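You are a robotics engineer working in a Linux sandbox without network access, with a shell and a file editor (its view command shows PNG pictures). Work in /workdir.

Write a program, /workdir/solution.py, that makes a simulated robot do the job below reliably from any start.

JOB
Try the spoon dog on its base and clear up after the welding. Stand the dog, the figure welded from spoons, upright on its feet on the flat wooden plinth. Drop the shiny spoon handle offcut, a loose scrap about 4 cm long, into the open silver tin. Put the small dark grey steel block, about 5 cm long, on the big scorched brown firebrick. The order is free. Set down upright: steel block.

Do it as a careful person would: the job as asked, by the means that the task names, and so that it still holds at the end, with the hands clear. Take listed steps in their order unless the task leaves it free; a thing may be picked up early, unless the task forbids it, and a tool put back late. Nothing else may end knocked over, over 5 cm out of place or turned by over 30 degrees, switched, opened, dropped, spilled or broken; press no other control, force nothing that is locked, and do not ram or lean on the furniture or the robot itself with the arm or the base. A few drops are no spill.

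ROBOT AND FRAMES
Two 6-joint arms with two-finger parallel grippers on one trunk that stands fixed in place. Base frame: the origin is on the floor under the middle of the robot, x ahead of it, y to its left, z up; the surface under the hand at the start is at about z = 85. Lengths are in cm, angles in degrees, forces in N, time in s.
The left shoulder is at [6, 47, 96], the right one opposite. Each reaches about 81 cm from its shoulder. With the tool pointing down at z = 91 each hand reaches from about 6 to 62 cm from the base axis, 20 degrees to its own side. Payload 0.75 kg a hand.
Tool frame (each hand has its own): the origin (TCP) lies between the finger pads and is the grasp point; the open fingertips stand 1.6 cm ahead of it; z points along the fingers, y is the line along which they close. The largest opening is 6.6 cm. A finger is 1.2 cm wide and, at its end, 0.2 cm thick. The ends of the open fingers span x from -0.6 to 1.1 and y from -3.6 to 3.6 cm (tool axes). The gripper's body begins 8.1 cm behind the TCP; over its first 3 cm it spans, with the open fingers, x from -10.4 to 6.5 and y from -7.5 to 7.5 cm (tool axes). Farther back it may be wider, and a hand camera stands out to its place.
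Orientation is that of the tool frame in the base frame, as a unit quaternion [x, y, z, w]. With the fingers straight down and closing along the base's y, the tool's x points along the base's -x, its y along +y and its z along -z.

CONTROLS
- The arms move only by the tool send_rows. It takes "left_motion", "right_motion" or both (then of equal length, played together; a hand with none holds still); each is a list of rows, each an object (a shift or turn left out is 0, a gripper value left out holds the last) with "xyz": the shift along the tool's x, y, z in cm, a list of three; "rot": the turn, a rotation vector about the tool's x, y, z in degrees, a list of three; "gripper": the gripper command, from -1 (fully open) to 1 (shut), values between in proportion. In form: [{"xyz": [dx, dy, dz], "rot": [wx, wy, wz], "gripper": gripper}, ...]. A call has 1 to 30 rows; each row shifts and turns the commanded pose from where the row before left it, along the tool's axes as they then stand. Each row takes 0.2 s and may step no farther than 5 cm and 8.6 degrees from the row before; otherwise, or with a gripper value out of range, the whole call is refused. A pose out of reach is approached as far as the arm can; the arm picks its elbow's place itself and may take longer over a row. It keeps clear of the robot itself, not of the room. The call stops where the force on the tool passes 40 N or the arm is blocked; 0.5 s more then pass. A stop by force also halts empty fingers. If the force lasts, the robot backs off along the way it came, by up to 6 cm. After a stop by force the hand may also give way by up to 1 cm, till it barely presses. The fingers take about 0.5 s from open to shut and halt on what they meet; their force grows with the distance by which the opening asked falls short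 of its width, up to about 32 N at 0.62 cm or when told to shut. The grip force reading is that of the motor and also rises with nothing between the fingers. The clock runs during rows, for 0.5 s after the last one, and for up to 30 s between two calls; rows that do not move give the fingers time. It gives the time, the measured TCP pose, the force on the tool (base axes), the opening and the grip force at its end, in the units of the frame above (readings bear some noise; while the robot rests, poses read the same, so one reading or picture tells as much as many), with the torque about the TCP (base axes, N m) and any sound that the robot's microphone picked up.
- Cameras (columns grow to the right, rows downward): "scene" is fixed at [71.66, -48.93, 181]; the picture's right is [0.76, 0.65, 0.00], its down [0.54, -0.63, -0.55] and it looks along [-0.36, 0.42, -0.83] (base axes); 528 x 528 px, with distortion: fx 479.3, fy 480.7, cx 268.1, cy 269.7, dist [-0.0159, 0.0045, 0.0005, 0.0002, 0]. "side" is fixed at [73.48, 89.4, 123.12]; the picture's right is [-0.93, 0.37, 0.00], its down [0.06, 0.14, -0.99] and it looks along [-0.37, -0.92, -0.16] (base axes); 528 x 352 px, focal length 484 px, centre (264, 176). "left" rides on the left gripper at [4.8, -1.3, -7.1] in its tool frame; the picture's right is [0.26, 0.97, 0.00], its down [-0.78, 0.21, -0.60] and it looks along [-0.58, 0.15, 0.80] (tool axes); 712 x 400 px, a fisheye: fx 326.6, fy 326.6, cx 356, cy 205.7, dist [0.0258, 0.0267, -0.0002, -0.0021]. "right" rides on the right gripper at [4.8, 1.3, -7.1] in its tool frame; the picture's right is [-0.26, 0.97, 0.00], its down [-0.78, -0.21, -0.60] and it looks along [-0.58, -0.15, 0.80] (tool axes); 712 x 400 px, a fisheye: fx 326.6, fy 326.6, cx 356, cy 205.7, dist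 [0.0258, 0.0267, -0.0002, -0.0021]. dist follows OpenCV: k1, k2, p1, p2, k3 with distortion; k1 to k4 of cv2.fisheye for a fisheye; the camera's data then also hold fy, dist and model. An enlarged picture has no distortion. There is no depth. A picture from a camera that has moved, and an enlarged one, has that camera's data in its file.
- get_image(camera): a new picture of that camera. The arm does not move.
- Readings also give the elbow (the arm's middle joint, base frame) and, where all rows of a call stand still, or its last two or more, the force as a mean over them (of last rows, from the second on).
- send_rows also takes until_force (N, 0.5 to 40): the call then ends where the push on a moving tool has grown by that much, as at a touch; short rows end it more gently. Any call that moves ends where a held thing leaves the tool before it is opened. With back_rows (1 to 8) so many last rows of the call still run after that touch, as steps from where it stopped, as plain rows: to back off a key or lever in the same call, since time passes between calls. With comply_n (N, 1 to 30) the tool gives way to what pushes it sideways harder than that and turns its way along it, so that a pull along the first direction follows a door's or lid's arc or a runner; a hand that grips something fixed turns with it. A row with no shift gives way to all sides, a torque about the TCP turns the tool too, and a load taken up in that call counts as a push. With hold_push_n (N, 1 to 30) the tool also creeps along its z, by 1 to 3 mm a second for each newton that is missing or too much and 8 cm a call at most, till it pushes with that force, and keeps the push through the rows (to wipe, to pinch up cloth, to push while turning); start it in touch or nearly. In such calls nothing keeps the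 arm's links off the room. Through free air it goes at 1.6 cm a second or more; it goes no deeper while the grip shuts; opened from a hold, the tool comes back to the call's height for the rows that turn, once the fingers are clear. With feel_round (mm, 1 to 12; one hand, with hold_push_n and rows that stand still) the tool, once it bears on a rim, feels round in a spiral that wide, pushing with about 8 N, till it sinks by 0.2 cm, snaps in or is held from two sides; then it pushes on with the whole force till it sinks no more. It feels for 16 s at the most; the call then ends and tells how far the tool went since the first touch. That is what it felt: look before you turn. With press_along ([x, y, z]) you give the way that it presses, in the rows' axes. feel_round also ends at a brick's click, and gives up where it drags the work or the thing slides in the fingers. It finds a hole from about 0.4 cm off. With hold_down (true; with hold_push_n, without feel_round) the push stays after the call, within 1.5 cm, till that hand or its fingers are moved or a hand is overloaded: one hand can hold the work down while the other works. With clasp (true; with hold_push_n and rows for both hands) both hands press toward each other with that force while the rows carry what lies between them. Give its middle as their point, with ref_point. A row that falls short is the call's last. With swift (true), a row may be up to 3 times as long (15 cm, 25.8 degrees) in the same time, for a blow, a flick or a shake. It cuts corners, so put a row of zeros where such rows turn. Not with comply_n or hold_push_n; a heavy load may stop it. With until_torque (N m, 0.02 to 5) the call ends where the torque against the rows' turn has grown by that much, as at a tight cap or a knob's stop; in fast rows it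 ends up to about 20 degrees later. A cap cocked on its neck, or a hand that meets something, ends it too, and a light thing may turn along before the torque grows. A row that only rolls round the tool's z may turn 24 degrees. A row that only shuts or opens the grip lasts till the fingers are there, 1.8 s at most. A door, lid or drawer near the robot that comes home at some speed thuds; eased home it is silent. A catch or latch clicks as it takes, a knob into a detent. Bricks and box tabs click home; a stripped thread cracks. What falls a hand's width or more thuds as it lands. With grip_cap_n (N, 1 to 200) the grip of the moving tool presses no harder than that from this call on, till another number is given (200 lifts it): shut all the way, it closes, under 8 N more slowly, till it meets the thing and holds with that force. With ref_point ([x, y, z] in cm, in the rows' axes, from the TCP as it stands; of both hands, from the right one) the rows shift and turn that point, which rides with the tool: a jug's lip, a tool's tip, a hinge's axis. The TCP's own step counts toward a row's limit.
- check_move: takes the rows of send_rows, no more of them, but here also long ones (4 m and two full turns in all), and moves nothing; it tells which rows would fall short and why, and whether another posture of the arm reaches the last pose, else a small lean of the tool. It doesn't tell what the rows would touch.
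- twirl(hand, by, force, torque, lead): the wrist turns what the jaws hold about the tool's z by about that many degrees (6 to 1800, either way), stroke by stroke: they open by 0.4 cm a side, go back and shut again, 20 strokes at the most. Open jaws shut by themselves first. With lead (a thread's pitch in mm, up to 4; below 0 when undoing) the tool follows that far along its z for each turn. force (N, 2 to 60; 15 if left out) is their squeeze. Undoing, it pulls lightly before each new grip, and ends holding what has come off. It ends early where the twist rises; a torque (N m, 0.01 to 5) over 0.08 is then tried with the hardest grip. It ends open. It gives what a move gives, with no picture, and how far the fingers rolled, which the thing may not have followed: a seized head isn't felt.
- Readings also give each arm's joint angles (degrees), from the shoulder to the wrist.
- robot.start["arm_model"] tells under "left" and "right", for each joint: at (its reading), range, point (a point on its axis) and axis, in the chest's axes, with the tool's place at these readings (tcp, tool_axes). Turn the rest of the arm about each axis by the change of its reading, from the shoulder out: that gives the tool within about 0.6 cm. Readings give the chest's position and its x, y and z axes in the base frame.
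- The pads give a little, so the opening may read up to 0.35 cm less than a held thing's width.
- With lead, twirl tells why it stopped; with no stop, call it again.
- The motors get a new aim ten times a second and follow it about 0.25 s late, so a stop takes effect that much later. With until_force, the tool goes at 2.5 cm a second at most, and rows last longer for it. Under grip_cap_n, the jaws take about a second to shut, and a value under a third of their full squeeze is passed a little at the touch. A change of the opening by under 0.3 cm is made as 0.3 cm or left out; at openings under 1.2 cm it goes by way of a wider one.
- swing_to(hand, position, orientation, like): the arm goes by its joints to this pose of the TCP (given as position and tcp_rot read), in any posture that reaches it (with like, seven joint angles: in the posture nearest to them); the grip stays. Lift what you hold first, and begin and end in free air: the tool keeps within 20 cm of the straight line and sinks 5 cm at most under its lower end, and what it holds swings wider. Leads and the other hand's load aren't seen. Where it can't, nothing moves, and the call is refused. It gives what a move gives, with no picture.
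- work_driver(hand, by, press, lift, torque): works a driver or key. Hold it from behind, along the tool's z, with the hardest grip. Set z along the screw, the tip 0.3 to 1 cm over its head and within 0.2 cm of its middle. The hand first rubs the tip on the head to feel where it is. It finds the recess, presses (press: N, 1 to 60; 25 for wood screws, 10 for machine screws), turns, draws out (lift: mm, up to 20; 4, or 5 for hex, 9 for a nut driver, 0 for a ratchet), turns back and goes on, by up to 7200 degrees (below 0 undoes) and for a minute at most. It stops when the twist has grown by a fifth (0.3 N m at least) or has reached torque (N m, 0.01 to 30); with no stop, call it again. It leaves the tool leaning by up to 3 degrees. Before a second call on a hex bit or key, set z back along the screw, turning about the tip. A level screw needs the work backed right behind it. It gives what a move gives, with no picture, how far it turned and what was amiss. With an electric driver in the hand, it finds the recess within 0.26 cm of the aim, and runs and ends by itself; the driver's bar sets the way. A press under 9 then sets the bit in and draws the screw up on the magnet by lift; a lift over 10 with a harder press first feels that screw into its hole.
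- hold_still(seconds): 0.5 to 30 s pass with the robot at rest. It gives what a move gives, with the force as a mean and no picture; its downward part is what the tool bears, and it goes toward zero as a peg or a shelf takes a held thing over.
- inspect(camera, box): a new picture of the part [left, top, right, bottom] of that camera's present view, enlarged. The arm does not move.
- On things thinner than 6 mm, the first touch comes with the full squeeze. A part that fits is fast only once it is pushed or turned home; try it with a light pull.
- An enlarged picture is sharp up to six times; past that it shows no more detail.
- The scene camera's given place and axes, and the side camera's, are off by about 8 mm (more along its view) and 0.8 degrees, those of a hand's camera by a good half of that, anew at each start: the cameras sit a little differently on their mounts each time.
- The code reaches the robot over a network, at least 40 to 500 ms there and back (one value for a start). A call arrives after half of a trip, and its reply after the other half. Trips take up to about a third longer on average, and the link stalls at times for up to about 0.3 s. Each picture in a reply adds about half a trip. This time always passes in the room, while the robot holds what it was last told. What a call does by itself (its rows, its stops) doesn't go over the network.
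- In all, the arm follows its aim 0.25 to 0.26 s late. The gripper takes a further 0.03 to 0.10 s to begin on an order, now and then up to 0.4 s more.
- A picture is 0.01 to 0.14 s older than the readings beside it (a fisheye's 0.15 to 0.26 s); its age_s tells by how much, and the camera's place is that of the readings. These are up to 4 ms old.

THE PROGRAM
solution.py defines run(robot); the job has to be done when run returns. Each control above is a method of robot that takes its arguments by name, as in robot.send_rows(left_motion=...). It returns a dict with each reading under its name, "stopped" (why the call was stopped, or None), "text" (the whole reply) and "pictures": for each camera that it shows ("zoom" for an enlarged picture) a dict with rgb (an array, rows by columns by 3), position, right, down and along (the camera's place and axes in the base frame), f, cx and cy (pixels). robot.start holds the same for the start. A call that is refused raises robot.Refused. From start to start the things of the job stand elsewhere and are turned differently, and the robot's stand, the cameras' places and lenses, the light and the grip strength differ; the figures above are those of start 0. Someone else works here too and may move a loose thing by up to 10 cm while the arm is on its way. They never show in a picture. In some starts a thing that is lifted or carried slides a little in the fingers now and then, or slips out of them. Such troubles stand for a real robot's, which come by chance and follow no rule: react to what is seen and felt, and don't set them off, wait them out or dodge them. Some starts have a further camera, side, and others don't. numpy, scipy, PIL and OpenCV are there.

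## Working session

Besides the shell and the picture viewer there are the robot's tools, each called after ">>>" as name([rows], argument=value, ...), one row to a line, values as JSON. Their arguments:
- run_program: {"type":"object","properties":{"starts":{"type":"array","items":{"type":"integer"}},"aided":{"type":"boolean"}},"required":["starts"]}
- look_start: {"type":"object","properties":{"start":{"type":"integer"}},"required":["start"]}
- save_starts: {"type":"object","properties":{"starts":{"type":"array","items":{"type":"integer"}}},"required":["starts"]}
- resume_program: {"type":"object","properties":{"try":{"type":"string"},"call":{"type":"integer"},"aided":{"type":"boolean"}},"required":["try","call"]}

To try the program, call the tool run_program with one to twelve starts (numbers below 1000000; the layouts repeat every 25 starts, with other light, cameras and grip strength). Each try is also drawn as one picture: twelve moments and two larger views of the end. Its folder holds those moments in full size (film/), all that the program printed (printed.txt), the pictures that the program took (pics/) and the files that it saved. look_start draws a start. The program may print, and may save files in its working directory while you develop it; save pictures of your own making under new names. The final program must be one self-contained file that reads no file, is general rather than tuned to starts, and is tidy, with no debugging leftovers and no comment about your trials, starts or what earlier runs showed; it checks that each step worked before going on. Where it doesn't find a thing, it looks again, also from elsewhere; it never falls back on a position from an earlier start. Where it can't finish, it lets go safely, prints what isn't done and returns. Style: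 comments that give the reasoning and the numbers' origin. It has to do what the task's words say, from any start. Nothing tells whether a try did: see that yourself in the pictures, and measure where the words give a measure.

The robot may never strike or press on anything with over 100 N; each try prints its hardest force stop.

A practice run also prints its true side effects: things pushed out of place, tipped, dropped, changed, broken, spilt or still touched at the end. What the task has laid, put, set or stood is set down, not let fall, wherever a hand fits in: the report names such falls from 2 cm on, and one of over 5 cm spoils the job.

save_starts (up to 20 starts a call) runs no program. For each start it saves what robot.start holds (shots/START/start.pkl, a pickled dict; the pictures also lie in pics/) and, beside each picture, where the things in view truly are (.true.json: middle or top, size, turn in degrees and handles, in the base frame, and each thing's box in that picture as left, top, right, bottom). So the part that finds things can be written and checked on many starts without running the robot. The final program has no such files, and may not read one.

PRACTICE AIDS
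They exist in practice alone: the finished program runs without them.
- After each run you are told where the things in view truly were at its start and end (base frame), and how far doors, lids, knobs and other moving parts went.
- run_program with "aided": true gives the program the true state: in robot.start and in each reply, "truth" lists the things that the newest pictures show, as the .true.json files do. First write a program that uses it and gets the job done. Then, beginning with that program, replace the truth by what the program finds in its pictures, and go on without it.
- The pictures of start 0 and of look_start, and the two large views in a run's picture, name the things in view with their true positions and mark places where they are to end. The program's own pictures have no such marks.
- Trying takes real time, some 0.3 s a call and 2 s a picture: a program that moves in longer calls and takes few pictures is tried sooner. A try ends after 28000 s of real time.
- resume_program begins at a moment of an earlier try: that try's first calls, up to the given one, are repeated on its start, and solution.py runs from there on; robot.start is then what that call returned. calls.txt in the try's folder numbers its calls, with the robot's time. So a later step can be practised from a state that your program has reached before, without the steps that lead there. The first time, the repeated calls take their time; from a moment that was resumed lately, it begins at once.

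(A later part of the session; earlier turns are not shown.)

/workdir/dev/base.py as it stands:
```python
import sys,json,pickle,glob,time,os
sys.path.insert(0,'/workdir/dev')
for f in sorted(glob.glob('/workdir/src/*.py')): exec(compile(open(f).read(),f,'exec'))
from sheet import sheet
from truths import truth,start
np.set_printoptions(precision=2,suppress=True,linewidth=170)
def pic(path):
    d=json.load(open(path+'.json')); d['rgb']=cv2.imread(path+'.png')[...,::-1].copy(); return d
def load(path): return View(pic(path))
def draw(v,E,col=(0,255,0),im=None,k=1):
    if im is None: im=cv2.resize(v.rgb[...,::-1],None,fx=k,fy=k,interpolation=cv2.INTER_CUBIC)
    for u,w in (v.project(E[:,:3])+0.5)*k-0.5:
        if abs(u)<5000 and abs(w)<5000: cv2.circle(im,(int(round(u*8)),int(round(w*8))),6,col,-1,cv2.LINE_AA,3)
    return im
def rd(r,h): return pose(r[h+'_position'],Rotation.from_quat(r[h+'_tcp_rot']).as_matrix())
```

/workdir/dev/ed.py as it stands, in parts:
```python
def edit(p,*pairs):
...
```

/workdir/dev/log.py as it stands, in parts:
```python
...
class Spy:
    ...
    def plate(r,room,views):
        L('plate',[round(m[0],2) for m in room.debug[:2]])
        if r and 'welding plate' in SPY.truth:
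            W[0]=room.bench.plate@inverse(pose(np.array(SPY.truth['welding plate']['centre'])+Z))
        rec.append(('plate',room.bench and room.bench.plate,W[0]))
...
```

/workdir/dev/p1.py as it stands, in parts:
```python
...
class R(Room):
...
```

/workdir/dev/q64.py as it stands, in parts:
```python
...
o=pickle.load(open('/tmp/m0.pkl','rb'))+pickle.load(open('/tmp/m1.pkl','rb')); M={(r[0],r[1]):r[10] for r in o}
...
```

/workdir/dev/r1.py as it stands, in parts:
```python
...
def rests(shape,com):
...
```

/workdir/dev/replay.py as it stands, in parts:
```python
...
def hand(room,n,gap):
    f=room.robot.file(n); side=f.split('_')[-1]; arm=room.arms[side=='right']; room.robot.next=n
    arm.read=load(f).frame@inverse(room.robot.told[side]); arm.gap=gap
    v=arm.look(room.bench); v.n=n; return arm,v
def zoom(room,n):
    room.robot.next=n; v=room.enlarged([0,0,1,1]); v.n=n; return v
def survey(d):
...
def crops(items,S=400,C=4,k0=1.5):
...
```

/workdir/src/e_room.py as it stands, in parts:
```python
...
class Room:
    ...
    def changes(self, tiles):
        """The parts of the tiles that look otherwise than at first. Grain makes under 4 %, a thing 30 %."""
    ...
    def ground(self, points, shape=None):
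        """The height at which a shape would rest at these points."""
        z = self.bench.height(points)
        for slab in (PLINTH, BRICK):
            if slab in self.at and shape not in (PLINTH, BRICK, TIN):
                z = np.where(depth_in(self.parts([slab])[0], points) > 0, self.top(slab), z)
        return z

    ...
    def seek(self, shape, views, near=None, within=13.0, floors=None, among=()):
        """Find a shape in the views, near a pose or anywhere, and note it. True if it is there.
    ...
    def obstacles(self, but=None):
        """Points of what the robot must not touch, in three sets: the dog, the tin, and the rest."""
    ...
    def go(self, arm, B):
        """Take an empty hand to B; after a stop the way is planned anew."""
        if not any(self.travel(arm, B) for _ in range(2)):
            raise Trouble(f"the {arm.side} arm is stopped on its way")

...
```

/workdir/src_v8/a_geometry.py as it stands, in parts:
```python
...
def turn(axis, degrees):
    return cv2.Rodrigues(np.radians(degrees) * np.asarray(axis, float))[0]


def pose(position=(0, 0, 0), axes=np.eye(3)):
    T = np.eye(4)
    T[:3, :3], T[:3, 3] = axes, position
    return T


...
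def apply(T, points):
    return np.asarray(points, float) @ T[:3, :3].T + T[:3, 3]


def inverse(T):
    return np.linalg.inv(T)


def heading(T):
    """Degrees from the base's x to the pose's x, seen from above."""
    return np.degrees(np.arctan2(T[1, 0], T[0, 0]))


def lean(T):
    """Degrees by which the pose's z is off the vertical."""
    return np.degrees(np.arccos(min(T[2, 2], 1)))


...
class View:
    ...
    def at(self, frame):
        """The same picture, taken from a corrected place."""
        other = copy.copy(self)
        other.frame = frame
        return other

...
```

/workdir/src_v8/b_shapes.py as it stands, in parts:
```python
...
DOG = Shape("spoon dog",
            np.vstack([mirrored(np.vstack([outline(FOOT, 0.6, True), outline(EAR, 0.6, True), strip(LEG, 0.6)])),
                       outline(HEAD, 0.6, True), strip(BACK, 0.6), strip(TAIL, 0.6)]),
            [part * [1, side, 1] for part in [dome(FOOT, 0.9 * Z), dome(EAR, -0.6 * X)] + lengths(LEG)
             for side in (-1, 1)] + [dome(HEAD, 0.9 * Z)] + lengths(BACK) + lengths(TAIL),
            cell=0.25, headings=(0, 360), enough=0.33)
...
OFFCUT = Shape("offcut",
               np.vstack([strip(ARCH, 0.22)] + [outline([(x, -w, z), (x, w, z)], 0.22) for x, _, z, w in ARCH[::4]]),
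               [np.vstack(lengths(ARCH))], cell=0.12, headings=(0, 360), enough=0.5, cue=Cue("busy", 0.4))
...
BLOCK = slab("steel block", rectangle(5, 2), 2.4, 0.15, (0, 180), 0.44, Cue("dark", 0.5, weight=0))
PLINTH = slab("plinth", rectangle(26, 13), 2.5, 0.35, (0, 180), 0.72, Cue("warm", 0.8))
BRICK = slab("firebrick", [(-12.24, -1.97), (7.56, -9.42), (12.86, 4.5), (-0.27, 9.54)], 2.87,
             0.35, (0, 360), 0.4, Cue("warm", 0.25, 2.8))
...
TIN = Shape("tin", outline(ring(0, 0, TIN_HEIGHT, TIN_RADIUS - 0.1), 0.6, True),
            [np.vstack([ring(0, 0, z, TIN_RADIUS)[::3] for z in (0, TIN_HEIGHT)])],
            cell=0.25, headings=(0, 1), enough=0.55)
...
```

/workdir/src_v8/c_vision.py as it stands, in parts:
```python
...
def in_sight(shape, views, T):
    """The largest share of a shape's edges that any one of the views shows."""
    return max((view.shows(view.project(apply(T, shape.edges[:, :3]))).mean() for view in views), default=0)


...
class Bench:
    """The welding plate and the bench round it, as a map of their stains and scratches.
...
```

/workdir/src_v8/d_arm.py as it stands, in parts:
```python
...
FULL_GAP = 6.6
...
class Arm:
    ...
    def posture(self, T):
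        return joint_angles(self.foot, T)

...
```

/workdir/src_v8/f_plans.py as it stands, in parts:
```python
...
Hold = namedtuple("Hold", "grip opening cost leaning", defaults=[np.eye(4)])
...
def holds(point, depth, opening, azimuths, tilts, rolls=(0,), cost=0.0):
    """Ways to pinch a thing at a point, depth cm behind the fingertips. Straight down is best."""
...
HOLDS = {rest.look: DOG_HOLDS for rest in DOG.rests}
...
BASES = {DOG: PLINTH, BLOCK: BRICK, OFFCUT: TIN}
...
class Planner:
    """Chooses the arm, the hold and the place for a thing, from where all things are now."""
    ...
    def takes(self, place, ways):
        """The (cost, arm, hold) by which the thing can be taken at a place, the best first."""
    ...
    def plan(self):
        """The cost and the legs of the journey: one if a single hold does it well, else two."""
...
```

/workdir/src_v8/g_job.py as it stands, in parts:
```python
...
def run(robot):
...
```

```bash
cd /workdir; cat src/f_plans.py; cat runs/059_start1067/calls.txt | awk '{printf "%s ", $0; if (NR%4==0) print ""}' | cut -c1-200
```

```text
# --------------------------------------------------------------------- plans
# Costs only rank the choices. One unit is about as bad as a hand leaning 40 degrees, a place
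# 3 cm off the middle, a joint at the end of its range, or a metre of free way.

# grip: the tool's pose in the thing's frame. leaning: the thing's pose on its place when it is let go.
Hold = namedtuple("Hold", "grip opening cost leaning", defaults=[np.eye(4)])
Leg = namedtuple("Leg", "arm hold target last")  # one carry, to a tool pose; last unless it is a relay


def holds(point, depth, opening, azimuths, tilts, rolls=(0,), cost=0.0):
    """Ways to pinch a thing at a point, depth cm behind the fingertips. Straight down is best."""
    found = []
    for azimuth, tilt, roll in product(azimuths, tilts, rolls):
        axes = turn(Z, azimuth) @ turn(X, roll) @ pointing(0, tilt)
        grip = pose(point - axes @ (0.4, 0, 1.62 - depth), axes)
        tips = apply(grip, np.vstack(finger_parts(opening)))[:, 2].min()
        awry = abs(np.sin(np.radians(2 * azimuth)))
        found.append(Hold(shifted(grip, max(0, 0.1 - tips) * Z), opening,  # the tips stay 1 mm off the ground
                          cost + abs(tilt) / 40 + (roll / 15) ** 2 + awry))
    return found


def flat_holds(point, slope, depth, opening, cost=0.0):
    """Ways to pinch a strip that runs along x by its faces, with the fingers lying level."""
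    found = []
    for side, askew, roll in product((-90, 90), range(-45, 46, 5), (-90, 90)):
        axes = turn(Y, slope) @ pointing(side + askew, 90) @ turn(Z, roll)
        found.append(Hold(pose(point - axes @ (0.4, 0, 1.62 - depth), axes), opening, cost + (askew / 40) ** 2))
    return found


# The pads reach 1.2 cm back from the fingertips. The dog's back is a strip 8 by 2 mm:
# pinched by its edges it could creep round, so it is taken by its faces, where it slopes by
# 7 degrees. That is 2.2 cm ahead of the centre of gravity, so that one finger can prop it up.
# A hand that has to come much askew clears the tail only if it pinches 0.6 cm farther back.
DOG_PINCH = np.array([0.2, 0, 9.71])
DOG_HOLDS = flat_holds(DOG_PINCH, 7, 0.85, 3.6) + flat_holds(DOG_PINCH - (0.6, 0, -0.07), 7, 0.7, 3.6, cost=2.5)
HOLDS = {rest.look: DOG_HOLDS for rest in DOG.rests}
# The offcut may lie close to the brick: the jaws open little, and may come a bit askew or
# off its middle. It is 11 mm wide and 2 thick, so jaws rolled by over 10 degrees would flip it.
HOLDS[OFFCUT] = [hold for x, y in [(0, 0), *product((-0.8, 0.8), (-0.15, 0, 0.15))] for hold in holds(
    (x, y, 0.85 - abs(x) / 6), 0.55, 2.2, (0, 180) if y else (0, 180, -12, 12, 168, 192),
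    range(-30, 31, 15), (0, -9, 9), abs(x) / 2)]
HOLDS[BLOCK] = (holds((0, 0, 1.5), 0.8, 5.0, (0, 180), range(-45, 46, 15))
                + holds((0, 0, 1.5), 0.8, FULL_GAP, (90, 270), range(-45, 46, 15), cost=1.5)
                + [hold for x in (-1.4, 0, 1.4) for hold in holds(  # where it stands close to something
                    (x, 0, 1.9), 0.5, 3.2, (0, 180), range(-30, 31, 15), (0, -12, 12), 1.5 + abs(x) / 2)])
# An offcut that has fallen may lie far out or any way up, so more ways to it are needed.
# Hooked, it is only 3 mm over the plate, so there the fingertips go down till they touch.
for rest in OFFCUT.rests:
    if rest.hooked:
        more = [hold._replace(grip=shifted(hold.grip, -0.1 * Z))
                for hold in holds((0, 0, 0), 0, 2.2, (0, 180, -12, 12, 168, 192), range(-30, 31, 10))]
    else:
        more = holds(apply(rest.frame, (-0.2, 0, 0.85)), 0.8, 2.4, (0, 180, -25, 25, 155, 205),
                     range(-45, 46, 15), range(-30, 31, 15), cost=3)
    HOLDS[rest.look] = HOLDS.get(rest.look, []) + [hold._replace(grip=inverse(rest.frame) @ hold.grip) for hold in more]
# A block on its side is taken by its ends, with the hand leaning one way, and the hand leans
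# the other way to stand it up. That makes 70 degrees; it topples the last 20 (40 would do).
ON_EDGE = pose(Y, turn(X, -20)) @ pose(-Y)
HOLDS[BLOCK.rests[1].look] = [Hold(inverse(BLOCK.rests[1].frame) @ hold.grip, FULL_GAP, hold.cost, ON_EDGE)
                              for hold in holds((0, 0, 1.1), 0.6, FULL_GAP, (90, 270), range(-50, 51, 5))]
BASES = {DOG: PLINTH, BLOCK: BRICK, OFFCUT: TIN}


def backed(T, distance):
    """The tool pose T drawn back. Once its fingers are free, a level hand also rises."""
    U = T @ pose(-distance * Z)
    U[..., 2, 3] += 0.7 * max(0, distance - 3) * (1 - np.abs(T[..., 2, 2]))
    return U


def stands_on(corners, shape, T, margin):
    """Whether a shape at the pose (or poses) T stands inside these corners."""
    feet = shape.soles @ np.swapaxes(T[..., :3, :3], -1, -2) + T[..., None, :3, 3]
    return depth_in(corners, feet).min(-1) > margin


def spread_out(frame, xs, ys):
    """Level poses on a grid in a frame, at headings 15 degrees apart, and their (x, y, heading)."""
    numbers = np.array(list(product(xs, ys, range(0, 360, 15))), float)
    return np.array([frame @ pose((x, y, 0), turn(Z, angle)) for x, y, angle in numbers]), numbers


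def strain(arm, T):
    """A cost for working at the tool poses T: none with 12 degrees left in each joint.

    With the elbow nearly straight, friction reads as a large force and sets off false stops.
    """
    slack = np.minimum.reduce([arm.slack(U) for U in (T, backed(T, 3), pose(LIFT * Z) @ T)])
    straight = (1 - (arm.posture(T)[..., 2] - 32) / 25).clip(0)
    return np.where(slack > 0, (1 - slack / 12).clip(0) + straight, np.inf)


def wraps(arm, A, B):
    """Whether the short way between two tool poses would roll the forearm past its stop."""
    return np.abs(arm.posture(A) - arm.posture(B))[..., 3] > 180


class Planner:
    """Chooses the arm, the hold and the place for a thing, from where all things are now."""

    def __init__(self, room, shape, failed=(), holder=None):
        """failed: legs that went wrong. holder: the arm and the hold in which the thing is, if it is."""
        self.room, self.shape, self.failed, self.holder = room, shape, failed, holder
        self.obstacles = room.obstacles(but=shape)
        self.places, self.costs = self.final_places()
        self.body, self.known = cKDTree(shape.body), {}

    def final_places(self):
        """Poses on the base, within 3 cm of its middle and 0.9 cm inside its edge, and their costs."""
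        base = BASES[self.shape]
        if base is TIN:
            return None, None
        top = self.room.at[base] @ pose(np.r_[base.footprint.mean(0), base.height])
        places, numbers = spread_out(top, np.arange(-3, 3.1, 1.5), np.arange(-3, 3.1, 1.5))
        off = np.hypot(*numbers[:, :2].T)
        costs = off / 3 + (base is PLINTH) * 1.5 * np.abs(np.sin(np.radians(numbers[:, 2])))  # the dog lengthwise
        good = stands_on(self.room.parts([base])[0], self.shape, places, 0.9) & (off < 3.1)
        return places[good], costs[good]

    def drops(self, arm):
        """Tool poses over the tin. Rolled over, the hand has its camera on top and sees in."""
        mouth = self.room.at[TIN][:3, 3] + TIN_HEIGHT * Z
        bearing = np.degrees(np.arctan2(*(mouth - arm.foot)[1::-1]))
        poses, costs = [], []
        for swing, tilt, roll, short in product((0, -15, 15, -30, 30), range(0, 91, 10),
                                                (0, -145, 145, -160, 160), (0, 1, 2)):
            axes = pointing(bearing + swing, tilt) @ turn(Z, roll)
            # The flatter the fingers lie, the higher they must be to keep 2.5 cm off the rim.
            spot = mouth + (2.5 + 3 * (tilt / 90) ** 2) * Z - short * turn(Z, bearing) @ X
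            poses.append(pose(spot - axes @ (0.4, 0, 1.1), axes))
            costs.append(abs(swing) / 30 + abs(tilt - 40) / 60 + 2 * (roll == 0) + short ** 2)
        return np.array(poses), np.array(costs)

    def crowding(self, arm, hold, T):
        """A cost for how close the hand, on its way to and from T, comes to anything."""
        body = apply(T @ inverse(hold.grip), self.shape.body)
        way = [backed(T, d) for d in (0, 1.5, 3)] + [reachable(arm, backed(T, d)) for d in (5, 7)]
        points = (body, *self.obstacles)
        own, dog, tin, low = np.min([self.room.clearance(arm, U, hold.opening, points) for U in way], 0)
        if self.holder and hold is self.holder[1]:
            own = 1
        # The hand is placed to within 0.25 cm. What tips over easily needs more room than that.
        if min(own, dog - 0.7, tin - 0.7, low) < 0.25:
            return np.inf
        shortfalls = np.array([0.9 - own, 0.9 - low, 2 - low, 2.5 - tin, 2.5 - dog, 4.5 - dog]).clip(0)
        return shortfalls @ (2, 2, 0.5, 1, 1.5, 0.5)

    def free(self, place):
        """Whether the thing is 3 cm off dog and tin here and 1.5 off the rest, but for what it stands on."""
        return all(np.isinf(self.body.query(apply(inverse(place), points[points[:, 2] > place[2, 3] + 0.2]),
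                                            distance_upper_bound=margin)[0]).all()
                   for points, margin in zip(self.obstacles, (3, 3, 1.5)))

    def endings(self, arm, hold):
        """The best three (cost, tool pose) at which this hold finishes the thing's journey."""
        key = arm.side, (None if self.places is None else id(hold))  # over the tin, one hold is like another
            dropped = self.places is None
            targets, costs = self.drops(arm) if dropped else (self.places @ hold.leaning @ hold.grip, self.costs)
            turning = np.abs(arm.posture(targets) - arm.posture(self.room.at[self.shape] @ hold.grip))[:, 5]
            costs = costs + strain(arm, targets) + turning / 300
            found = [(np.inf, None)] * 3
            for k in np.argsort(costs)[:40]:  # crowding is slow to reckon, so only for those that may win
                if costs[k] < found[-1][0] - 0.3 and (dropped or self.free(targets[k] @ inverse(hold.grip))):
                    found = cheapest(found + [(costs[k] + self.crowding(arm, hold, targets[k]), targets[k])])[:3]
            self.known[key] = [ending for ending in found if ending[1] is not None]

    def stopovers(self, rest):
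        """Places on the plate, or on its own base, where the thing could wait for another hold."""
        room, look = self.room, rest.look
        places = spread_out(room.bench.plate, np.arange(-14, 14, 1.5), np.arange(-27, 28, 1.5))[0]
        middles = places[:, :3, 3] + places[:, :3, :3] @ look.soles.mean(0)
        places[:, 2, 3] = room.ground(middles, self.shape)
        good = (places[:, 2, 3] == PLATE_TOP) & stands_on(room.bench.corners, look, places, 1.0)
        for slab in (PLINTH, BRICK):
            if slab in room.at:
                corners = room.parts([slab])[0]
                good &= depth_in(corners, middles) < -2
                good |= (slab is BASES[self.shape]) & stands_on(corners, look, places, 1.0)
        return places[good] @ rest.frame

    def carrying(self, leg, place):
        """A cost for the way of a leg that begins with the thing at this place."""
        end = shifted(leg.target, LIFT * Z) if self.places is not None or not leg.last else leg.target
        return self.room.route(leg.arm, place @ leg.hold.grip, end, 2.0, self.shape, leg.hold.grip)[0] / 100

    def takes(self, place, ways):
        """The (cost, arm, hold) by which the thing can be taken at a place, the best first."""
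        takes = []
        for arm, hold in ways:
            cost = hold.cost + strain(arm, place @ hold.grip)
            cost += sum(leg.arm is arm and apart(leg.hold.grip, hold.grip)[1] < 8 for leg in self.failed)
            if np.isfinite(cost):
                takes.append((cost + self.crowding(arm, hold, place @ hold.grip), arm, hold))
        return cheapest(take for take in takes if np.isfinite(take[0]))

    def finishes(self, place, takes):
        """The (cost, leg) that bring the thing from a place to the end of its journey, the best first."""
        return cheapest((take + cost, Leg(arm, hold, T, True))
                        for take, arm, hold in takes for cost, T in self.endings(arm, hold)
                        if not wraps(arm, place @ hold.grip, T))

    def plan(self):
        """The cost and the legs of the journey: one if a single hold does it well, else two."""
        here = self.room.at[self.shape]
        ways = product(self.room.arms, HOLDS[self.shape.rest(here).look])
        takes = [(0, *self.holder)] if self.holder else self.takes(here, ways)
        best, tried = (np.inf, None), []
        for cost, leg in self.finishes(here, takes):  # finding a way is slow, so only legs that differ are tried
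            ends = here @ leg.hold.grip, leg.target
            if len(tried) < 8 and cost < best[0] - 1 and not any(
                    arm is leg.arm and max(apart(*pair)[1] for pair in zip(ends, others)) < 25
                    for arm, others in tried):
                tried.append((leg.arm, ends))
                best = cheapest([best, (cost + self.carrying(leg, here), [leg])])[0]
        if takes and best[0] > 13:  # two easy legs cost about that much
            # On the way a fallen thing may be turned round as it lies, or be stood up.
            lying, upright = self.shape.rest(here, flat=True), self.shape.rests[0]
            rests = [lying] if lying is upright or self.shape is OFFCUT else [lying, upright]
            best = cheapest([best] + [self.relay(here, takes[:24], rest) for rest in rests])[0]
        return best

    def relay(self, here, takes, rest):
        """The cost and the legs of a journey by the stopover, in this rest, that suits two holds best."""
        places = self.stopovers(rest)
        gives = cheapest((hold.cost + cost, arm, hold, T) for arm, hold in product(self.room.arms, HOLDS[rest.look])
                         for cost, T in self.endings(arm, hold)[:1])[:40]
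        if not gives:
            return np.inf, None

        def awkwardness(cost, arm, hold, other_end):
            T = places @ hold.grip
            return cost + strain(arm, T) + np.where(wraps(arm, other_end, T), np.inf, 0)

        brought = np.array([awkwardness(cost, arm, hold, here @ hold.grip) for cost, arm, hold in takes])
        fetched = np.array([awkwardness(*give) for give in gives])
        far = np.linalg.norm(places[:, :3] - here[:3], axis=1) @ [0.3, 0, 0, 0.03]  # a little for turn and shift
        costs = brought.min(0) + fetched.min(0) + far
        journeys = [(np.inf, None, None)] * 6
        for k in np.argsort(costs)[:400]:
            if costs[k] < journeys[-1][0] - 0.5 and self.free(places[k]):
                firsts = [(brought[i, k], Leg(*takes[i][1:], places[k] @ takes[i][2].grip, False))
                          for i in np.argsort(brought[:, k])[:3]]
                cost, first = cheapest((cost + self.crowding(*leg[:3]), leg) for cost, leg in firsts)[0]
                ways = [gives[i][1:3] for i in np.argsort(fetched[:, k])[:3] if np.isfinite(cost)]
                for more, second in self.finishes(places[k], self.takes(places[k], ways))[:1]:
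                    journeys = cheapest(journeys + [(cost + more + far[k], places[k], [first, second])])[:6]
        totals = [(3 + cost + self.carrying(legs[0], here) + self.carrying(legs[1], place), legs)
                  for cost, place, legs in journeys if legs]  # 3 for the risk in handling a thing twice
        return cheapest([(np.inf, None)] + totals)[0]

    def leg(self):
        """The next carry."""
        self.debug, legs = self.plan()
        if not legs:
            raise Trouble(f"no hand can take the {self.shape.name} to the {BASES[self.shape].name}")
        return legs[0]
1 2.2 s send_rows 2 4.4 s send_rows 3 4.4 s inspect 4 4.5 s inspect 
5 4.6 s inspect 6 4.7 s inspect 7 4.8 s inspect 8 4.9 s inspect 
9 16.2 s send_rows 10 16.2 s get_image 11 19.7 s send_rows 12 24.5 s send_rows 
13 24.6 s get_image 14 56.2 s send_rows 15 61.0 s send_rows 16 68.0 s send_rows 
17 68.0 s get_image 18 68.3 s inspect 19 71.9 s send_rows 20 71.9 s get_image 
21 72.2 s inspect 22 75.3 s send_rows 23 76.4 s send_rows 24 76.5 s get_image 
25 76.7 s inspect 26 78.7 s send_rows 27 84.0 s send_rows 28 84.1 s get_image 
29 84.4 s inspect 30 86.4 s send_rows 31 87.8 s send_rows 32 89.7 s send_rows 
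33 89.8 s get_image 34 90.0 s inspect 35 96.8 s send_rows 36 98.6 s send_rows 
37 98.7 s get_image 38 98.9 s inspect 39 101.1 s send_rows 40 102.4 s send_rows 
41 105.0 s send_rows 42 105.0 s get_image 43 105.3 s inspect 44 123.2 s send_rows 
45 130.2 s send_rows 46 130.9 s send_rows 47 137.4 s send_rows 48 137.4 s get_image 
49 137.8 s inspect 50 141.0 s send_rows 51 141.1 s get_image 52 141.4 s inspect 
53 144.3 s send_rows 54 144.3 s get_image 55 144.5 s inspect 56 146.1 s send_rows 
57 149.5 s send_rows 58 151.3 s send_rows 59 154.0 s send_rows 60 159.8 s send_rows 
61 159.8 s inspect 62 159.9 s inspect 63 160.0 s inspect 64 160.1 s inspect 
65 160.2 s inspect 66 160.3 s inspect 67 169.4 s send_rows 68 169.4 s get_image 
69 176.9 s send_rows 70 176.9 s inspect 71 177.0 s inspect 72 177.1 s inspect 
73 177.2 s inspect 74 177.3 s inspect 75 177.4 s inspect 76 187.1 s send_rows 
77 187.1 s get_image 78 209.9 s send_rows 79 214.8 s send_rows 80 221.8 s send_rows 
81 221.8 s get_image 82 222.2 s inspect 83 225.8 s send_rows 84 225.9 s get_image 
85 226.1 s inspect 86 228.9 s send_rows 87 230.1 s send_rows 88 230.1 s get_image 
89 230.2 s inspect 90 231.9 s send_rows 91 239.6 s send_rows 92 243.9 s send_rows 
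93 244.0 s get_image 94 244.5 s inspect 95 250.3 s send_rows 96 250.3 s get_image 
97 250.9 s inspect 98 255.2 s send_rows 99 258.0 s send_rows 100 265.0 s send_rows 
101 268.1 s send_rows 102 268.2 s inspect 103 268.3 s inspect 104 268.4 s inspect 
105 268.5 s inspect 106 268.6 s inspect 107 268.7 s inspect 108 277.4 s inspect 
109 277.5 s inspect 110 277.6 s inspect 111 277.7 s inspect 112 277.8 s inspect 
113 277.9 s inspect 114 287.6 s send_rows 115 287.6 s get_image 116 295.9 s send_rows 
117 296.0 s inspect 118 296.1 s inspect 119 296.2 s inspect 120 296.3 s inspect 
121 296.4 s inspect 122 296.5 s inspect 
```

View /workdir/runs/059_start1067/film.png

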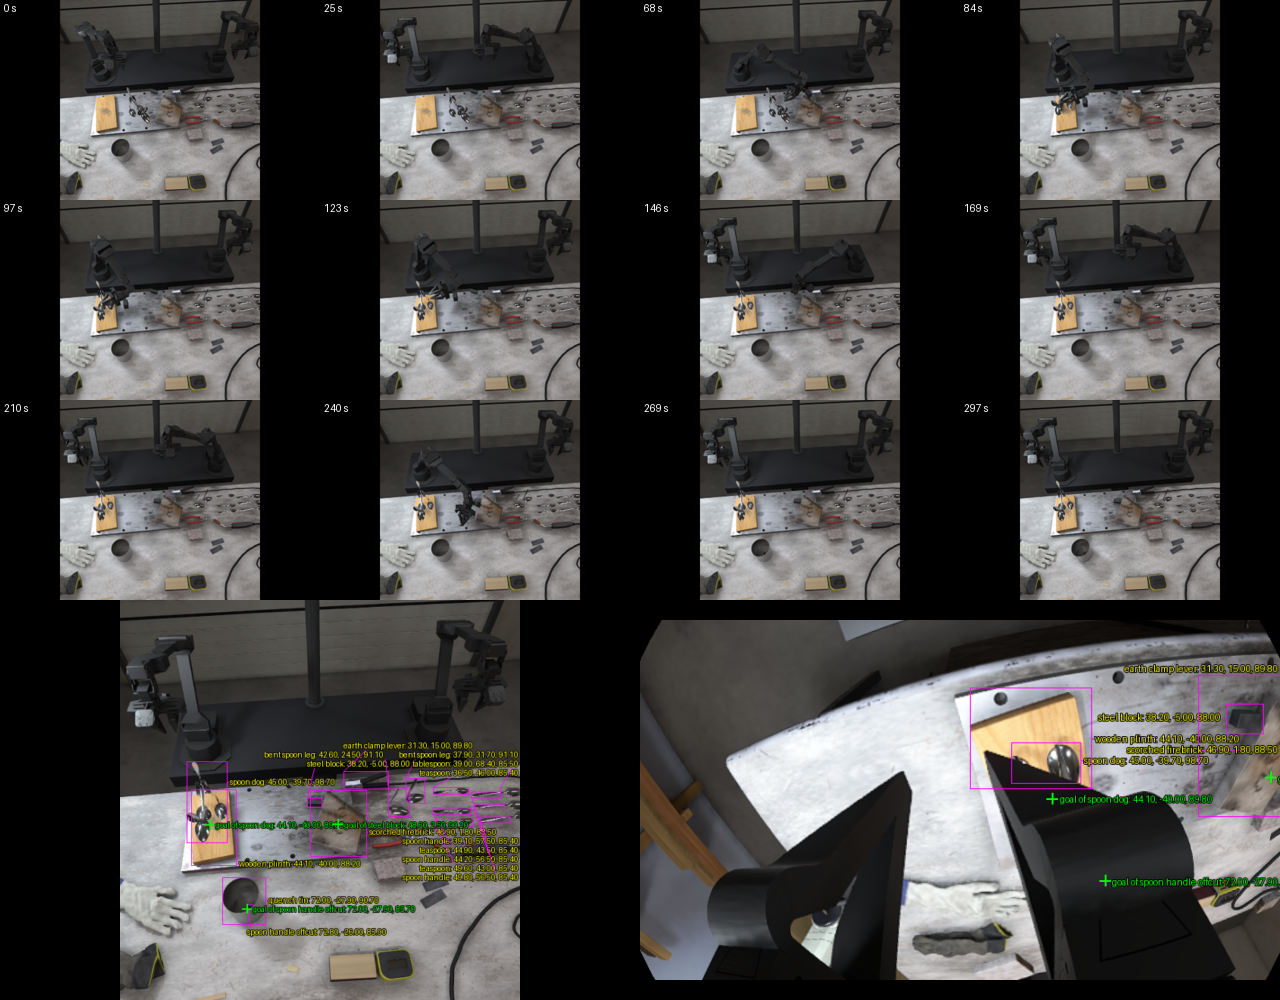

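```bash
cd /workdir/dev && cat p7.py; cat p1.py; cat > q78.py <<'E'
from replay import *
room,rest=survey('059_start1067')
print(rest[-45:])
for s,T in room.at.items(): print(s.name,T[:3,3],round(heading(T),1))
print('plate',room.bench.plate[:3,3],heading(room.bench.plate))
pickle.dump((room.bench.plate,{s.name:T for s,T in room.at.items()}),open('q78.pkl','wb'))
E
python3 q78.py; cat q70.py
```

```text
# can fallen things be taken? p7.py SHAPE A B
from p1 import *
shape=eval(sys.argv[1]); bad=0
for seed in range(int(sys.argv[2]),int(sys.argv[3])):
    rng=np.random.default_rng(seed); room=R(seed%25); A0,B0=room.at[shape][:3,3],room.at[BASES[shape]][:3,3]
    while True:
        p=A0+(B0-A0)*rng.uniform(0,1.1)+np.r_[rng.normal(0,2.5 if shape is BLOCK else 5,2),0]; rest=shape.rests[1 if shape is BLOCK else rng.integers(len(shape.rests))]
        p[2]=room.ground(p,shape); T=pose(p,turn(Z,rng.uniform(0,360)))@rest.frame; b=apply(T,shape.body); g=room.ground(b,shape)
        ob=np.vstack([apply(U,s.body) for s,U in room.at.items() if s in(DOG,TIN,BLOCK,OFFCUT) and s is not shape])
        if g.max()>p[2]+.1 or (g<p[2]-.1).mean()>.3 or cKDTree(ob).query(b)[0].min()<.3 or p[0]<room.bench.rear+1 or np.hypot(*(p-room.at[TIN][:3,3])[:2])<6: continue
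        break
    room.at[shape]=T; t0=time.time(); pl=Planner(room,shape)
    near=[round(float(cKDTree(o[o[:,2]>p[2]+.2]).query(b)[0].min()),1) if (o[:,2]>p[2]+.2).any() else 99 for o in room.obstacles(shape)]
    for k in range(2):
        takes=pl.takes(T,product(room.arms,HOLDS[rest.look])); fin=pl.finishes(T,takes)
        if fin or k: break
        room.at[DOG]=room.at[PLINTH]@pose(2.5*Z)@pose(axes=turn(Z,0 if room.at[PLINTH][0,0]>0 else 180)); pl=Planner(room,shape)
    info=f'{seed} rest{[r is rest for r in shape.rests].index(True)} rel{(p-room.bench.plate[:3,3]).round()} near{near} takes {len(takes)} fin {len(fin)}'
    if not fin:
        c,legs=pl.plan(); bad+=not legs; print(info,'RELAY' if legs else 'FAIL',f'{time.time()-t0:.0f}s',flush=True)
print('bad',bad)
from base import *
class A(Arm):
    def __init__(s,side):
        s.side,s.sign=side,1 if side=='left' else -1; s.shoulder=s.foot=np.array([6.,47*s.sign,96]); s.bias=np.zeros(6); s.measured=[]; s.gap=6.6; s.home=s.read=pose((24,47*s.sign,114),DOWN)
class R(Room):
    def __init__(s,n):
        tr=truth(n); tr=tr if isinstance(tr,dict) else {t['name']:t for t in tr}
        s.upset=None; s.arms=[A('left'),A('right')]; d=np.array(tr['spoon dog']['centre'][:2])
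        s.bench=Bench(pose(np.r_[d-(4.85,3.05),87]))
        P=lambda n,z,dy:pose(np.r_[tr[n]['centre'][:2],z],turn(Z,tr[n]['yaw']+dy))
        s.at={DOG:P('spoon dog',87,180),PLINTH:P('wooden plinth',87,0),TIN:P('quench tin',85,0),BLOCK:P('steel block',87,90),
              BRICK:pose(np.r_[d+(-1.7,19.05),87]),OFFCUT:pose(np.r_[d+(-13.15,21.75),87],turn(Z,68))}
def describe(h):
    R=h.grip[:3,:3]
    if abs(R[2,1])>.8: return f'dir{np.degrees(np.arctan2(R[1,2],R[0,2])):4.0f} cam{"head" if R[0,0]>0 else "tail"}'
    return f'az{np.degrees(np.arctan2(-R[0,1],R[1,1])):4.0f} roll{np.degrees(np.arcsin(R[2,1])):4.0f} tilt{np.degrees(np.arctan2(-R[2,0],-R[2,2])):4.0f}'
if __name__=='__main__':
  for n in map(int,sys.argv[1:]):
    room=R(n)
    for shape in [eval(x) for x in os.environ.get("S","OFFCUT,BLOCK,DOG").split(",")]:
        for k in range(3):
            t0=time.time(); pl=Planner(room,shape)
            try: leg=pl.leg()
            except Trouble as e: print(n,e,round(time.time()-t0,1)); break
            O=leg.target@inverse(leg.hold.grip)
            rel=inverse(room.at[BASES[shape]])@O
            print(f'{n:2} {shape.name[-6:]:6} {leg.arm.side:5}',describe(leg.hold),f'cost {pl.debug:.1f}','->' if leg.last else 'RELAY',(rel if leg.last else O)[:3,3].round(1),round(heading(rel if leg.last else O)),leg.arm.posture(leg.target)[3:].round(),f'{time.time()-t0:.1f}s')
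            room.at[shape]=O
            if leg.last: break
        if shape is OFFCUT: room.at.pop(OFFCUT)
[(66, 'left'), (67, 'zoom'), (75, 'zoom'), (76, 'zoom'), (77, 'zoom'), (78, 'zoom'), (79, 'zoom'), (80, 'zoom'), (83, 'left'), (85, 'zoom'), (86, 'zoom'), (87, 'zoom'), (88, 'zoom'), (89, 'zoom'), (90, 'zoom'), (93, 'left'), (99, 'right'), (100, 'zoom'), (102, 'right'), (103, 'zoom'), (106, 'right'), (107, 'zoom'), (112, 'right'), (113, 'zoom'), (115, 'right'), (116, 'zoom'), (122, 'zoom'), (123, 'zoom'), (124, 'zoom'), (125, 'zoom'), (126, 'zoom'), (127, 'zoom'), (129, 'zoom'), (130, 'zoom'), (131, 'zoom'), (132, 'zoom'), (133, 'zoom'), (134, 'zoom'), (137, 'left'), (139, 'zoom'), (140, 'zoom'), (141, 'zoom'), (142, 'zoom'), (143, 'zoom'), (144, 'zoom')]
tin [ 71.33 -27.4   85.  ] -1.4
spoon dog [ 48.   -16.59  87.  ] 28.6
plinth [ 43.47 -39.31  87.  ] 6.8
firebrick [46.39  2.51 87.  ] -0.3
steel block [29.48 -5.83 86.99] 62.5
offcut [35.1   5.21 87.01] -111.0
plate [ 43.22 -19.59  87.  ] -0.28007444038020385
from base import *
d=f'/workdir/runs/{sys.argv[1]}/pics/'
names=sorted(f for f in os.listdir(d) if f.endswith('.png') and ('left' in f or 'right' in f) and not f.startswith('000'))[int(sys.argv[2]):int(sys.argv[3])]
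ims=[]
for n in names:
    im=cv2.imread(d+n); im=(255*(im/255.)**0.75).astype(np.uint8); im=cv2.resize(im,(400,225),interpolation=cv2.INTER_AREA); cv2.putText(im,n[:-4],(4,16),0,.5,(0,255,255),1); ims.append(im)
while len(ims)%4: ims.append(ims[0]*0)
cv2.imwrite('../view/a.png',np.vstack([np.hstack(ims[i:i+4]) for i in range(0,len(ims),4)]))
```

```bash
cd /workdir/dev && cat > q79.py <<'E'
from replay import *
room,rest=survey('059_start1067')
room.at[DOG]=room.at[PLINTH]@pose(2.5*Z)
for a in room.arms: a.read=a.home
tiles=[zoom(room,n) for n in range(75,81)]
room.upset=BLOCK; last=pose((38,-3,87))
views=tiles+[hand(room,83,5.0)[1]]
print(room.seek(BLOCK,views,last,30,among=room.changes(tiles)),[(round(v,2),T[:3,3],round(lean(T))) for v,T in room.debug[:4]])
T=room.at[BLOCK]; L=T@inverse(BLOCK.rest(T).frame); print(L[:3,3],heading(L))
print('gap to brick',cKDTree(apply(room.at[BRICK],BRICK.body)[:,:2]).query(apply(T,BLOCK.body)[:,:2])[0].min())
P=Planner(room,BLOCK); print(len(P.takes(T,product(room.arms,HOLDS[BLOCK.rest(T).look]))))
pickle.dump((room.bench.plate,{s.name:T for s,T in room.at.items()}),open('q78.pkl','wb'))
crops([(v,BLOCK,T,str(v.n)) for v in views if in_sight(BLOCK,[v],T)>.3],S=400,C=3,k0=1.3)
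E
python3 q79.py
```

```text
True [(np.float64(0.62), array([38.96, -4.53, 87.98]), 89), (np.float64(0.35), array([36.75, -4.17, 87.  ]), 0), (np.float64(0.33), array([38.04, -4.37, 87.  ]), 0), (np.float64(0.33), array([37.71, -4.28, 88.  ]), 90)]
[37.76 -4.36 86.99] 81.67039191649212
gap to brick 0.6317891918715189
0
```

View /workdir/view/a.png

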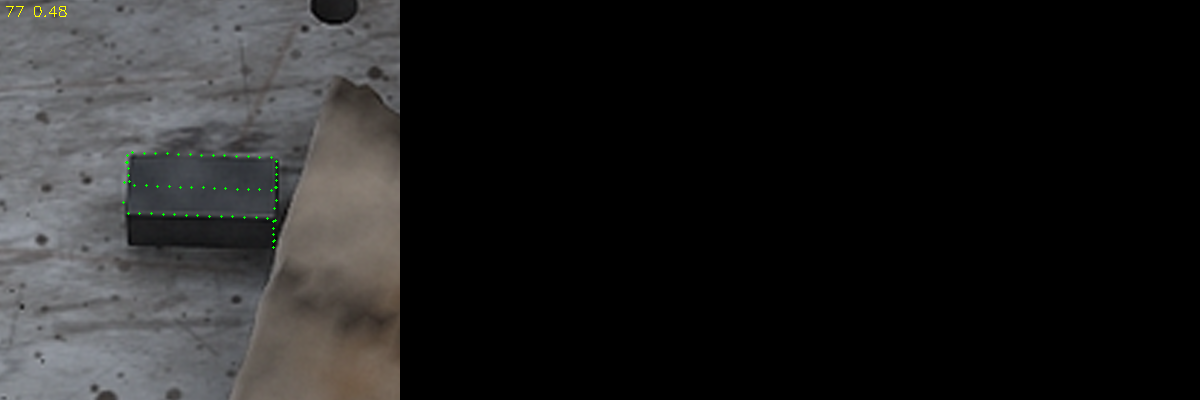

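```bash
cd /workdir && cat > /tmp/e.py <<'E'
import sys; sys.path.insert(0,'/workdir/dev')
from ed import edit
edit('src/f_plans.py',
('''# grip: the tool's pose in the thing's frame. leaning: the thing's pose on its place when it is let go.
''','''# grip: the tool's pose in the thing's frame. leaning: the thing's pose on its place when it is let go,
# or None for a hold that can only bring it to a stopover.
'''),
('''ON_EDGE = pose(Y, turn(X, -20)) @ pose(-Y)
HOLDS[BLOCK.rests[1].look] = [Hold(inverse(BLOCK.rests[1].frame) @ hold.grip, FULL_GAP, hold.cost, ON_EDGE)
                              for hold in holds((0, 0, 1.1), 0.6, FULL_GAP, (90, 270), range(-50, 51, 5))]
''','''# Where there is no room at an end, it is first taken across and laid down in the open.
ON_EDGE = pose(Y, turn(X, -20)) @ pose(-Y)
BY_ENDS = holds((0, 0, 1.1), 0.6, FULL_GAP, (90, 270), range(-50, 51, 5))
ACROSS = [hold for x in (-1.4, 0, 1.4) for hold in holds(
    (x, 0, 1.4), 0.6, 3.8, (0, 180), range(-30, 31, 15), (0, -12, 12), 1.5 + abs(x) / 2)]
HOLDS[BLOCK.rests[1].look] = [hold._replace(grip=inverse(BLOCK.rests[1].frame) @ hold.grip, leaning=leaning)
                              for ways, leaning in ((BY_ENDS, ON_EDGE), (ACROSS, None)) for hold in ways]
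'''),
('''        key = arm.side, (None if self.places is None else id(hold))  # over the tin, one hold is like another
''','''        if hold.leaning is None:
            return []
        key = arm.side, (None if self.places is None else id(hold))  # over the tin, one hold is like another
'''))
E
python3 /tmp/e.py && cd dev && cat > q80.py <<'E'
from p1 import *
plate,at=pickle.load(open('q78.pkl','rb'))
room=R(17); room.bench=Bench(plate); SH={s.name:s for s in (DOG,BLOCK,OFFCUT,PLINTH,BRICK,TIN)}
room.at={SH[k]:T for k,T in at.items()}
def show(room):
    for k in range(3):
        t0=time.time(); pl=Planner(room,BLOCK)
        try: leg=pl.leg()
        except Trouble as e: print(e,round(time.time()-t0,1)); break
        O=leg.target@inverse(leg.hold.grip)
        print(leg.arm.side,'across' if leg.hold.leaning is None else 'ends/top',f'cost {pl.debug:.1f}','->' if leg.last else 'RELAY',O[:3,3].round(1),round(lean(O)),leg.arm.posture(leg.target)[3:].round(),f'{time.time()-t0:.1f}s')
        room.at[BLOCK]=O
        if leg.last: break
T=room.at[BLOCK]; show(room)
room.at[BLOCK]=T@inverse(BLOCK.rests[1].frame)@pose(axes=turn(Z,180))@BLOCK.rests[1].frame; show(room)
E
python3 q80.py
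cat > p12.py <<'E'
# lying block coverage: p12.py A B
from p1 import *
shape=BLOCK; n=bad=0
for seed in range(int(sys.argv[1]),int(sys.argv[2])):
    rng=np.random.default_rng(seed); room=R(seed%25); A0,B0=room.at[shape][:3,3],room.at[BASES[shape]][:3,3]
    room.at[DOG]=room.at[PLINTH]@pose(2.5*Z)@pose(axes=turn(Z,0 if room.at[PLINTH][0,0]>0 else 180))
    while True:
        p=A0+(B0-A0)*rng.uniform(0,1.1)+np.r_[rng.normal(0,2.5,2),0]; rest=shape.rests[int(os.environ.get('REST',1))]
        p[2]=room.ground(p,shape); T=pose(p,turn(Z,rng.uniform(0,360)))@rest.frame; b=apply(T,shape.body); g=room.ground(b,shape)
        ob=np.vstack([apply(U,s.body) for s,U in room.at.items() if s in(DOG,TIN,OFFCUT)])
        if g.max()>p[2]+.1 or (g<p[2]-.1).mean()>.3 or cKDTree(ob).query(b)[0].min()<.3 or p[0]<room.bench.rear+1: continue
        near=[round(float(cKDTree(o[o[:,2]>p[2]+.2]).query(b)[0].min()),1) if (o[:,2]>p[2]+.2).any() else 99 for o in room.obstacles(shape)]
        if near[2]<2.5 or not os.environ.get('NEAR'): break
    room.at[shape]=T; t0=time.time(); story=[]
    for k in range(4):
        c,legs=Planner(room,shape).plan()
        if not legs: story.append('FAIL'); break
        leg=legs[0]; story.append(f"{leg.arm.side[0]}{'X' if leg.hold.leaning is None else 'E'}{c:.0f}")
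        room.at[shape]=leg.target@inverse(leg.hold.grip)
        if leg.last: break
    else: story.append('LOOP')
    n+=1; bad+=story[-1] in('FAIL','LOOP')
    print(seed,(p-room.bench.plate[:3,3]).round(),near[2],story,f'{time.time()-t0:.0f}s',flush=True)
print('bad',bad,'of',n)
E
export OMP_NUM_THREADS=1; NEAR=1 timeout 480 python3 -u p12.py 0 20 > /tmp/a.txt & NEAR=1 timeout 480 python3 -u p12.py 20 40 > /tmp/b.txt; wait; cat /tmp/a.txt /tmp/b.txt
```

```text
right across cost 8.8 RELAY [38.  -7.6 88. ] 90 [  0.  73. 142.] 60.1s
right ends/top cost 2.9 -> [48.4  3.2 90.2] 20 [ 51.  50. 104.] 7.6s
right across cost 9.1 RELAY [ 37.1 -10.2  88. ] 90 [  0.  71. 154.] 57.3s
right ends/top cost 3.0 -> [48.4  3.2 90.2] 20 [ -25.   41. -141.] 7.8s
Still running in the background as job /tmp/bash_jobs.1000/d2278fcb7fd0 (pid 17127).
```

```bash
cat /tmp/a.txt /tmp/b.txt; cd /workdir/dev; cat > q81.py <<'E'
from p1 import *
import cProfile,pstats
plate,at=pickle.load(open('q78.pkl','rb'))
room=R(17); room.bench=Bench(plate); SH={s.name:s for s in (DOG,BLOCK,OFFCUT,PLINTH,BRICK,TIN)}
room.at={SH[k]:T for k,T in at.items()}
_r=Planner.relay
def relay(s,here,takes,rest):
    t=time.time(); r=_r(s,here,takes,rest); print('relay',rest is BLOCK.rests[0],round(r[0],1),round(time.time()-t)); return r
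Planner.relay=relay
cProfile.run('Planner(room,BLOCK).plan()','/tmp/prof'); pstats.Stats('/tmp/prof').sort_stats('cumtime').print_stats(14)
E
OMP_NUM_THREADS=1 python3 q81.py | cut -c1-150
```

```text
0 [-7. 15.  0.] 1.8 ['rE6'] 7s
1 [-2. 13.  0.] 1.8 ['lE4'] 5s
2 [-7. 16.  0.] 1.3 ['lX9', 'lE3'] 55s
3 [ 1. 15.  0.] 0.9 ['rE4'] 4s
4 [-8. 16.  0.] 2.3 ['lE3'] 7s
5 [ 1. 14.  0.] 0.9 ['lE9', 'lE3'] 59s
6 [ 2. 14.  0.] 1.0 ['lE4'] 4s
7 [ 2. 12.  0.] 1.9 ['lE5'] 4s
8 [-5. 15.  0.] 1.2 ['lE5'] 2s
9 [-6. 16.  0.] 1.1 ['lX10', 'lE3'] 56s
10 [-3. 15.  0.] 1.5 ['lE4'] 6s
11 [-7. 16.  0.] 1.2 ['lE5'] 2s
12 [-9. 16.  0.] 1.2 ['lX9', 'rE3'] 75s
13 [-4. 15.  0.] 1.1 ['rX10', 'rE3'] 74s
14 [ 2. 14.  0.] 1.0 ['lE3'] 4s
15 [-5. 16.  0.] 0.9 ['lE9', 'lE3'] 54s
16 [-3. 15.  0.] 1.1 ['rE5'] 3s
20 [-13.  17.   0.] 2.3 ['lE5'] 6s
21 [-3. 14.  0.] 1.4 ['rX9', 'lE3'] 72s
22 [-10.  15.   0.] 2.2 ['lE5'] 2s
23 [-5. 15.  0.] 2.1 ['lE3'] 6s
24 [-7. 16.  0.] 1.8 ['lE4'] 7s
25 [-7. 15.  0.] 2.2 ['rE4'] 7s
26 [-1. 14.  0.] 1.2 ['lE5'] 3s
27 [-6. 16.  0.] 1.3 ['lE5'] 6s
28 [-4. 15.  0.] 1.0 ['rX10', 'rE3'] 75s
29 [-2. 14.  0.] 2.3 ['lE3'] 7s
30 [-3. 13.  0.] 1.7 ['lX9', 'lE3'] 53s
31 [-5. 13.  0.] 2.2 ['lX8', 'lE3'] 59s
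32 [-2. 14.  0.] 1.4 ['lE5'] 2s
33 [-5. 17.  0.] 0.9 ['lE4'] 5s
34 [-14.  19.   0.] 2.2 ['lE6'] 3s
35 [-5. 17.  0.] 0.9 ['lE8', 'lE3'] 53s
36 [-3. 16.  0.] 1.1 ['lE4'] 5s
37 [-6. 14.  0.] 1.9 ['lE4'] 7s
38 [-3. 15.  0.] 1.4 ['rE8', 'rE3'] 66s
39 [-3. 13.  0.] 2.2 ['lE3'] 4s
bad 0 of 20
relay False 8.8 30
relay True inf 33
Tue Dec 29 00:50:11 2026    /tmp/prof

         37017153 function calls (36621893 primitive calls) in 63.701 seconds

   Ordered by: cumulative time
   List reduced from 315 to 14 due to restriction <14>

   ncalls  tottime  percall  cumtime  percall filename:lineno(function)
        1    0.000    0.000   63.701   63.701 {built-in method builtins.exec}
        1    0.000    0.000   63.701   63.701 <string>:1(<module>)
        1    0.000    0.000   63.693   63.693 /workdir/src/f_plans.py:215(plan)
        2    0.000    0.000   62.993   31.496 /workdir/dev/q81.py:7(relay)
        2    0.017    0.009   62.993   31.496 /workdir/src/f_plans.py:235(relay)
    12210    0.183    0.000   53.335    0.004 /workdir/src/f_plans.py:143(crowding)
    61050   15.927    0.000   51.814    0.001 /workdir/src/e_room.py:210(clearance)
459426/73304    0.143    0.000   51.695    0.001 {built-in method builtins.sorted}
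11382/2300    0.006    0.000   51.677    0.022 /workdir/src/e_room.py:315(cheapest)
     1523    0.067    0.000   42.851    0.028 /workdir/src/f_plans.py:163(endings)
      210    0.001    0.000   42.851    0.204 /workdir/src/f_plans.py:238(<genexpr>)
  2858668   19.575    0.000   19.575    0.000 {method 'reduce' of 'numpy.ufunc' objects}
   732940    0.235    0.000   10.843    0.000 {method 'max' of 'numpy.ndarray' objects}
```

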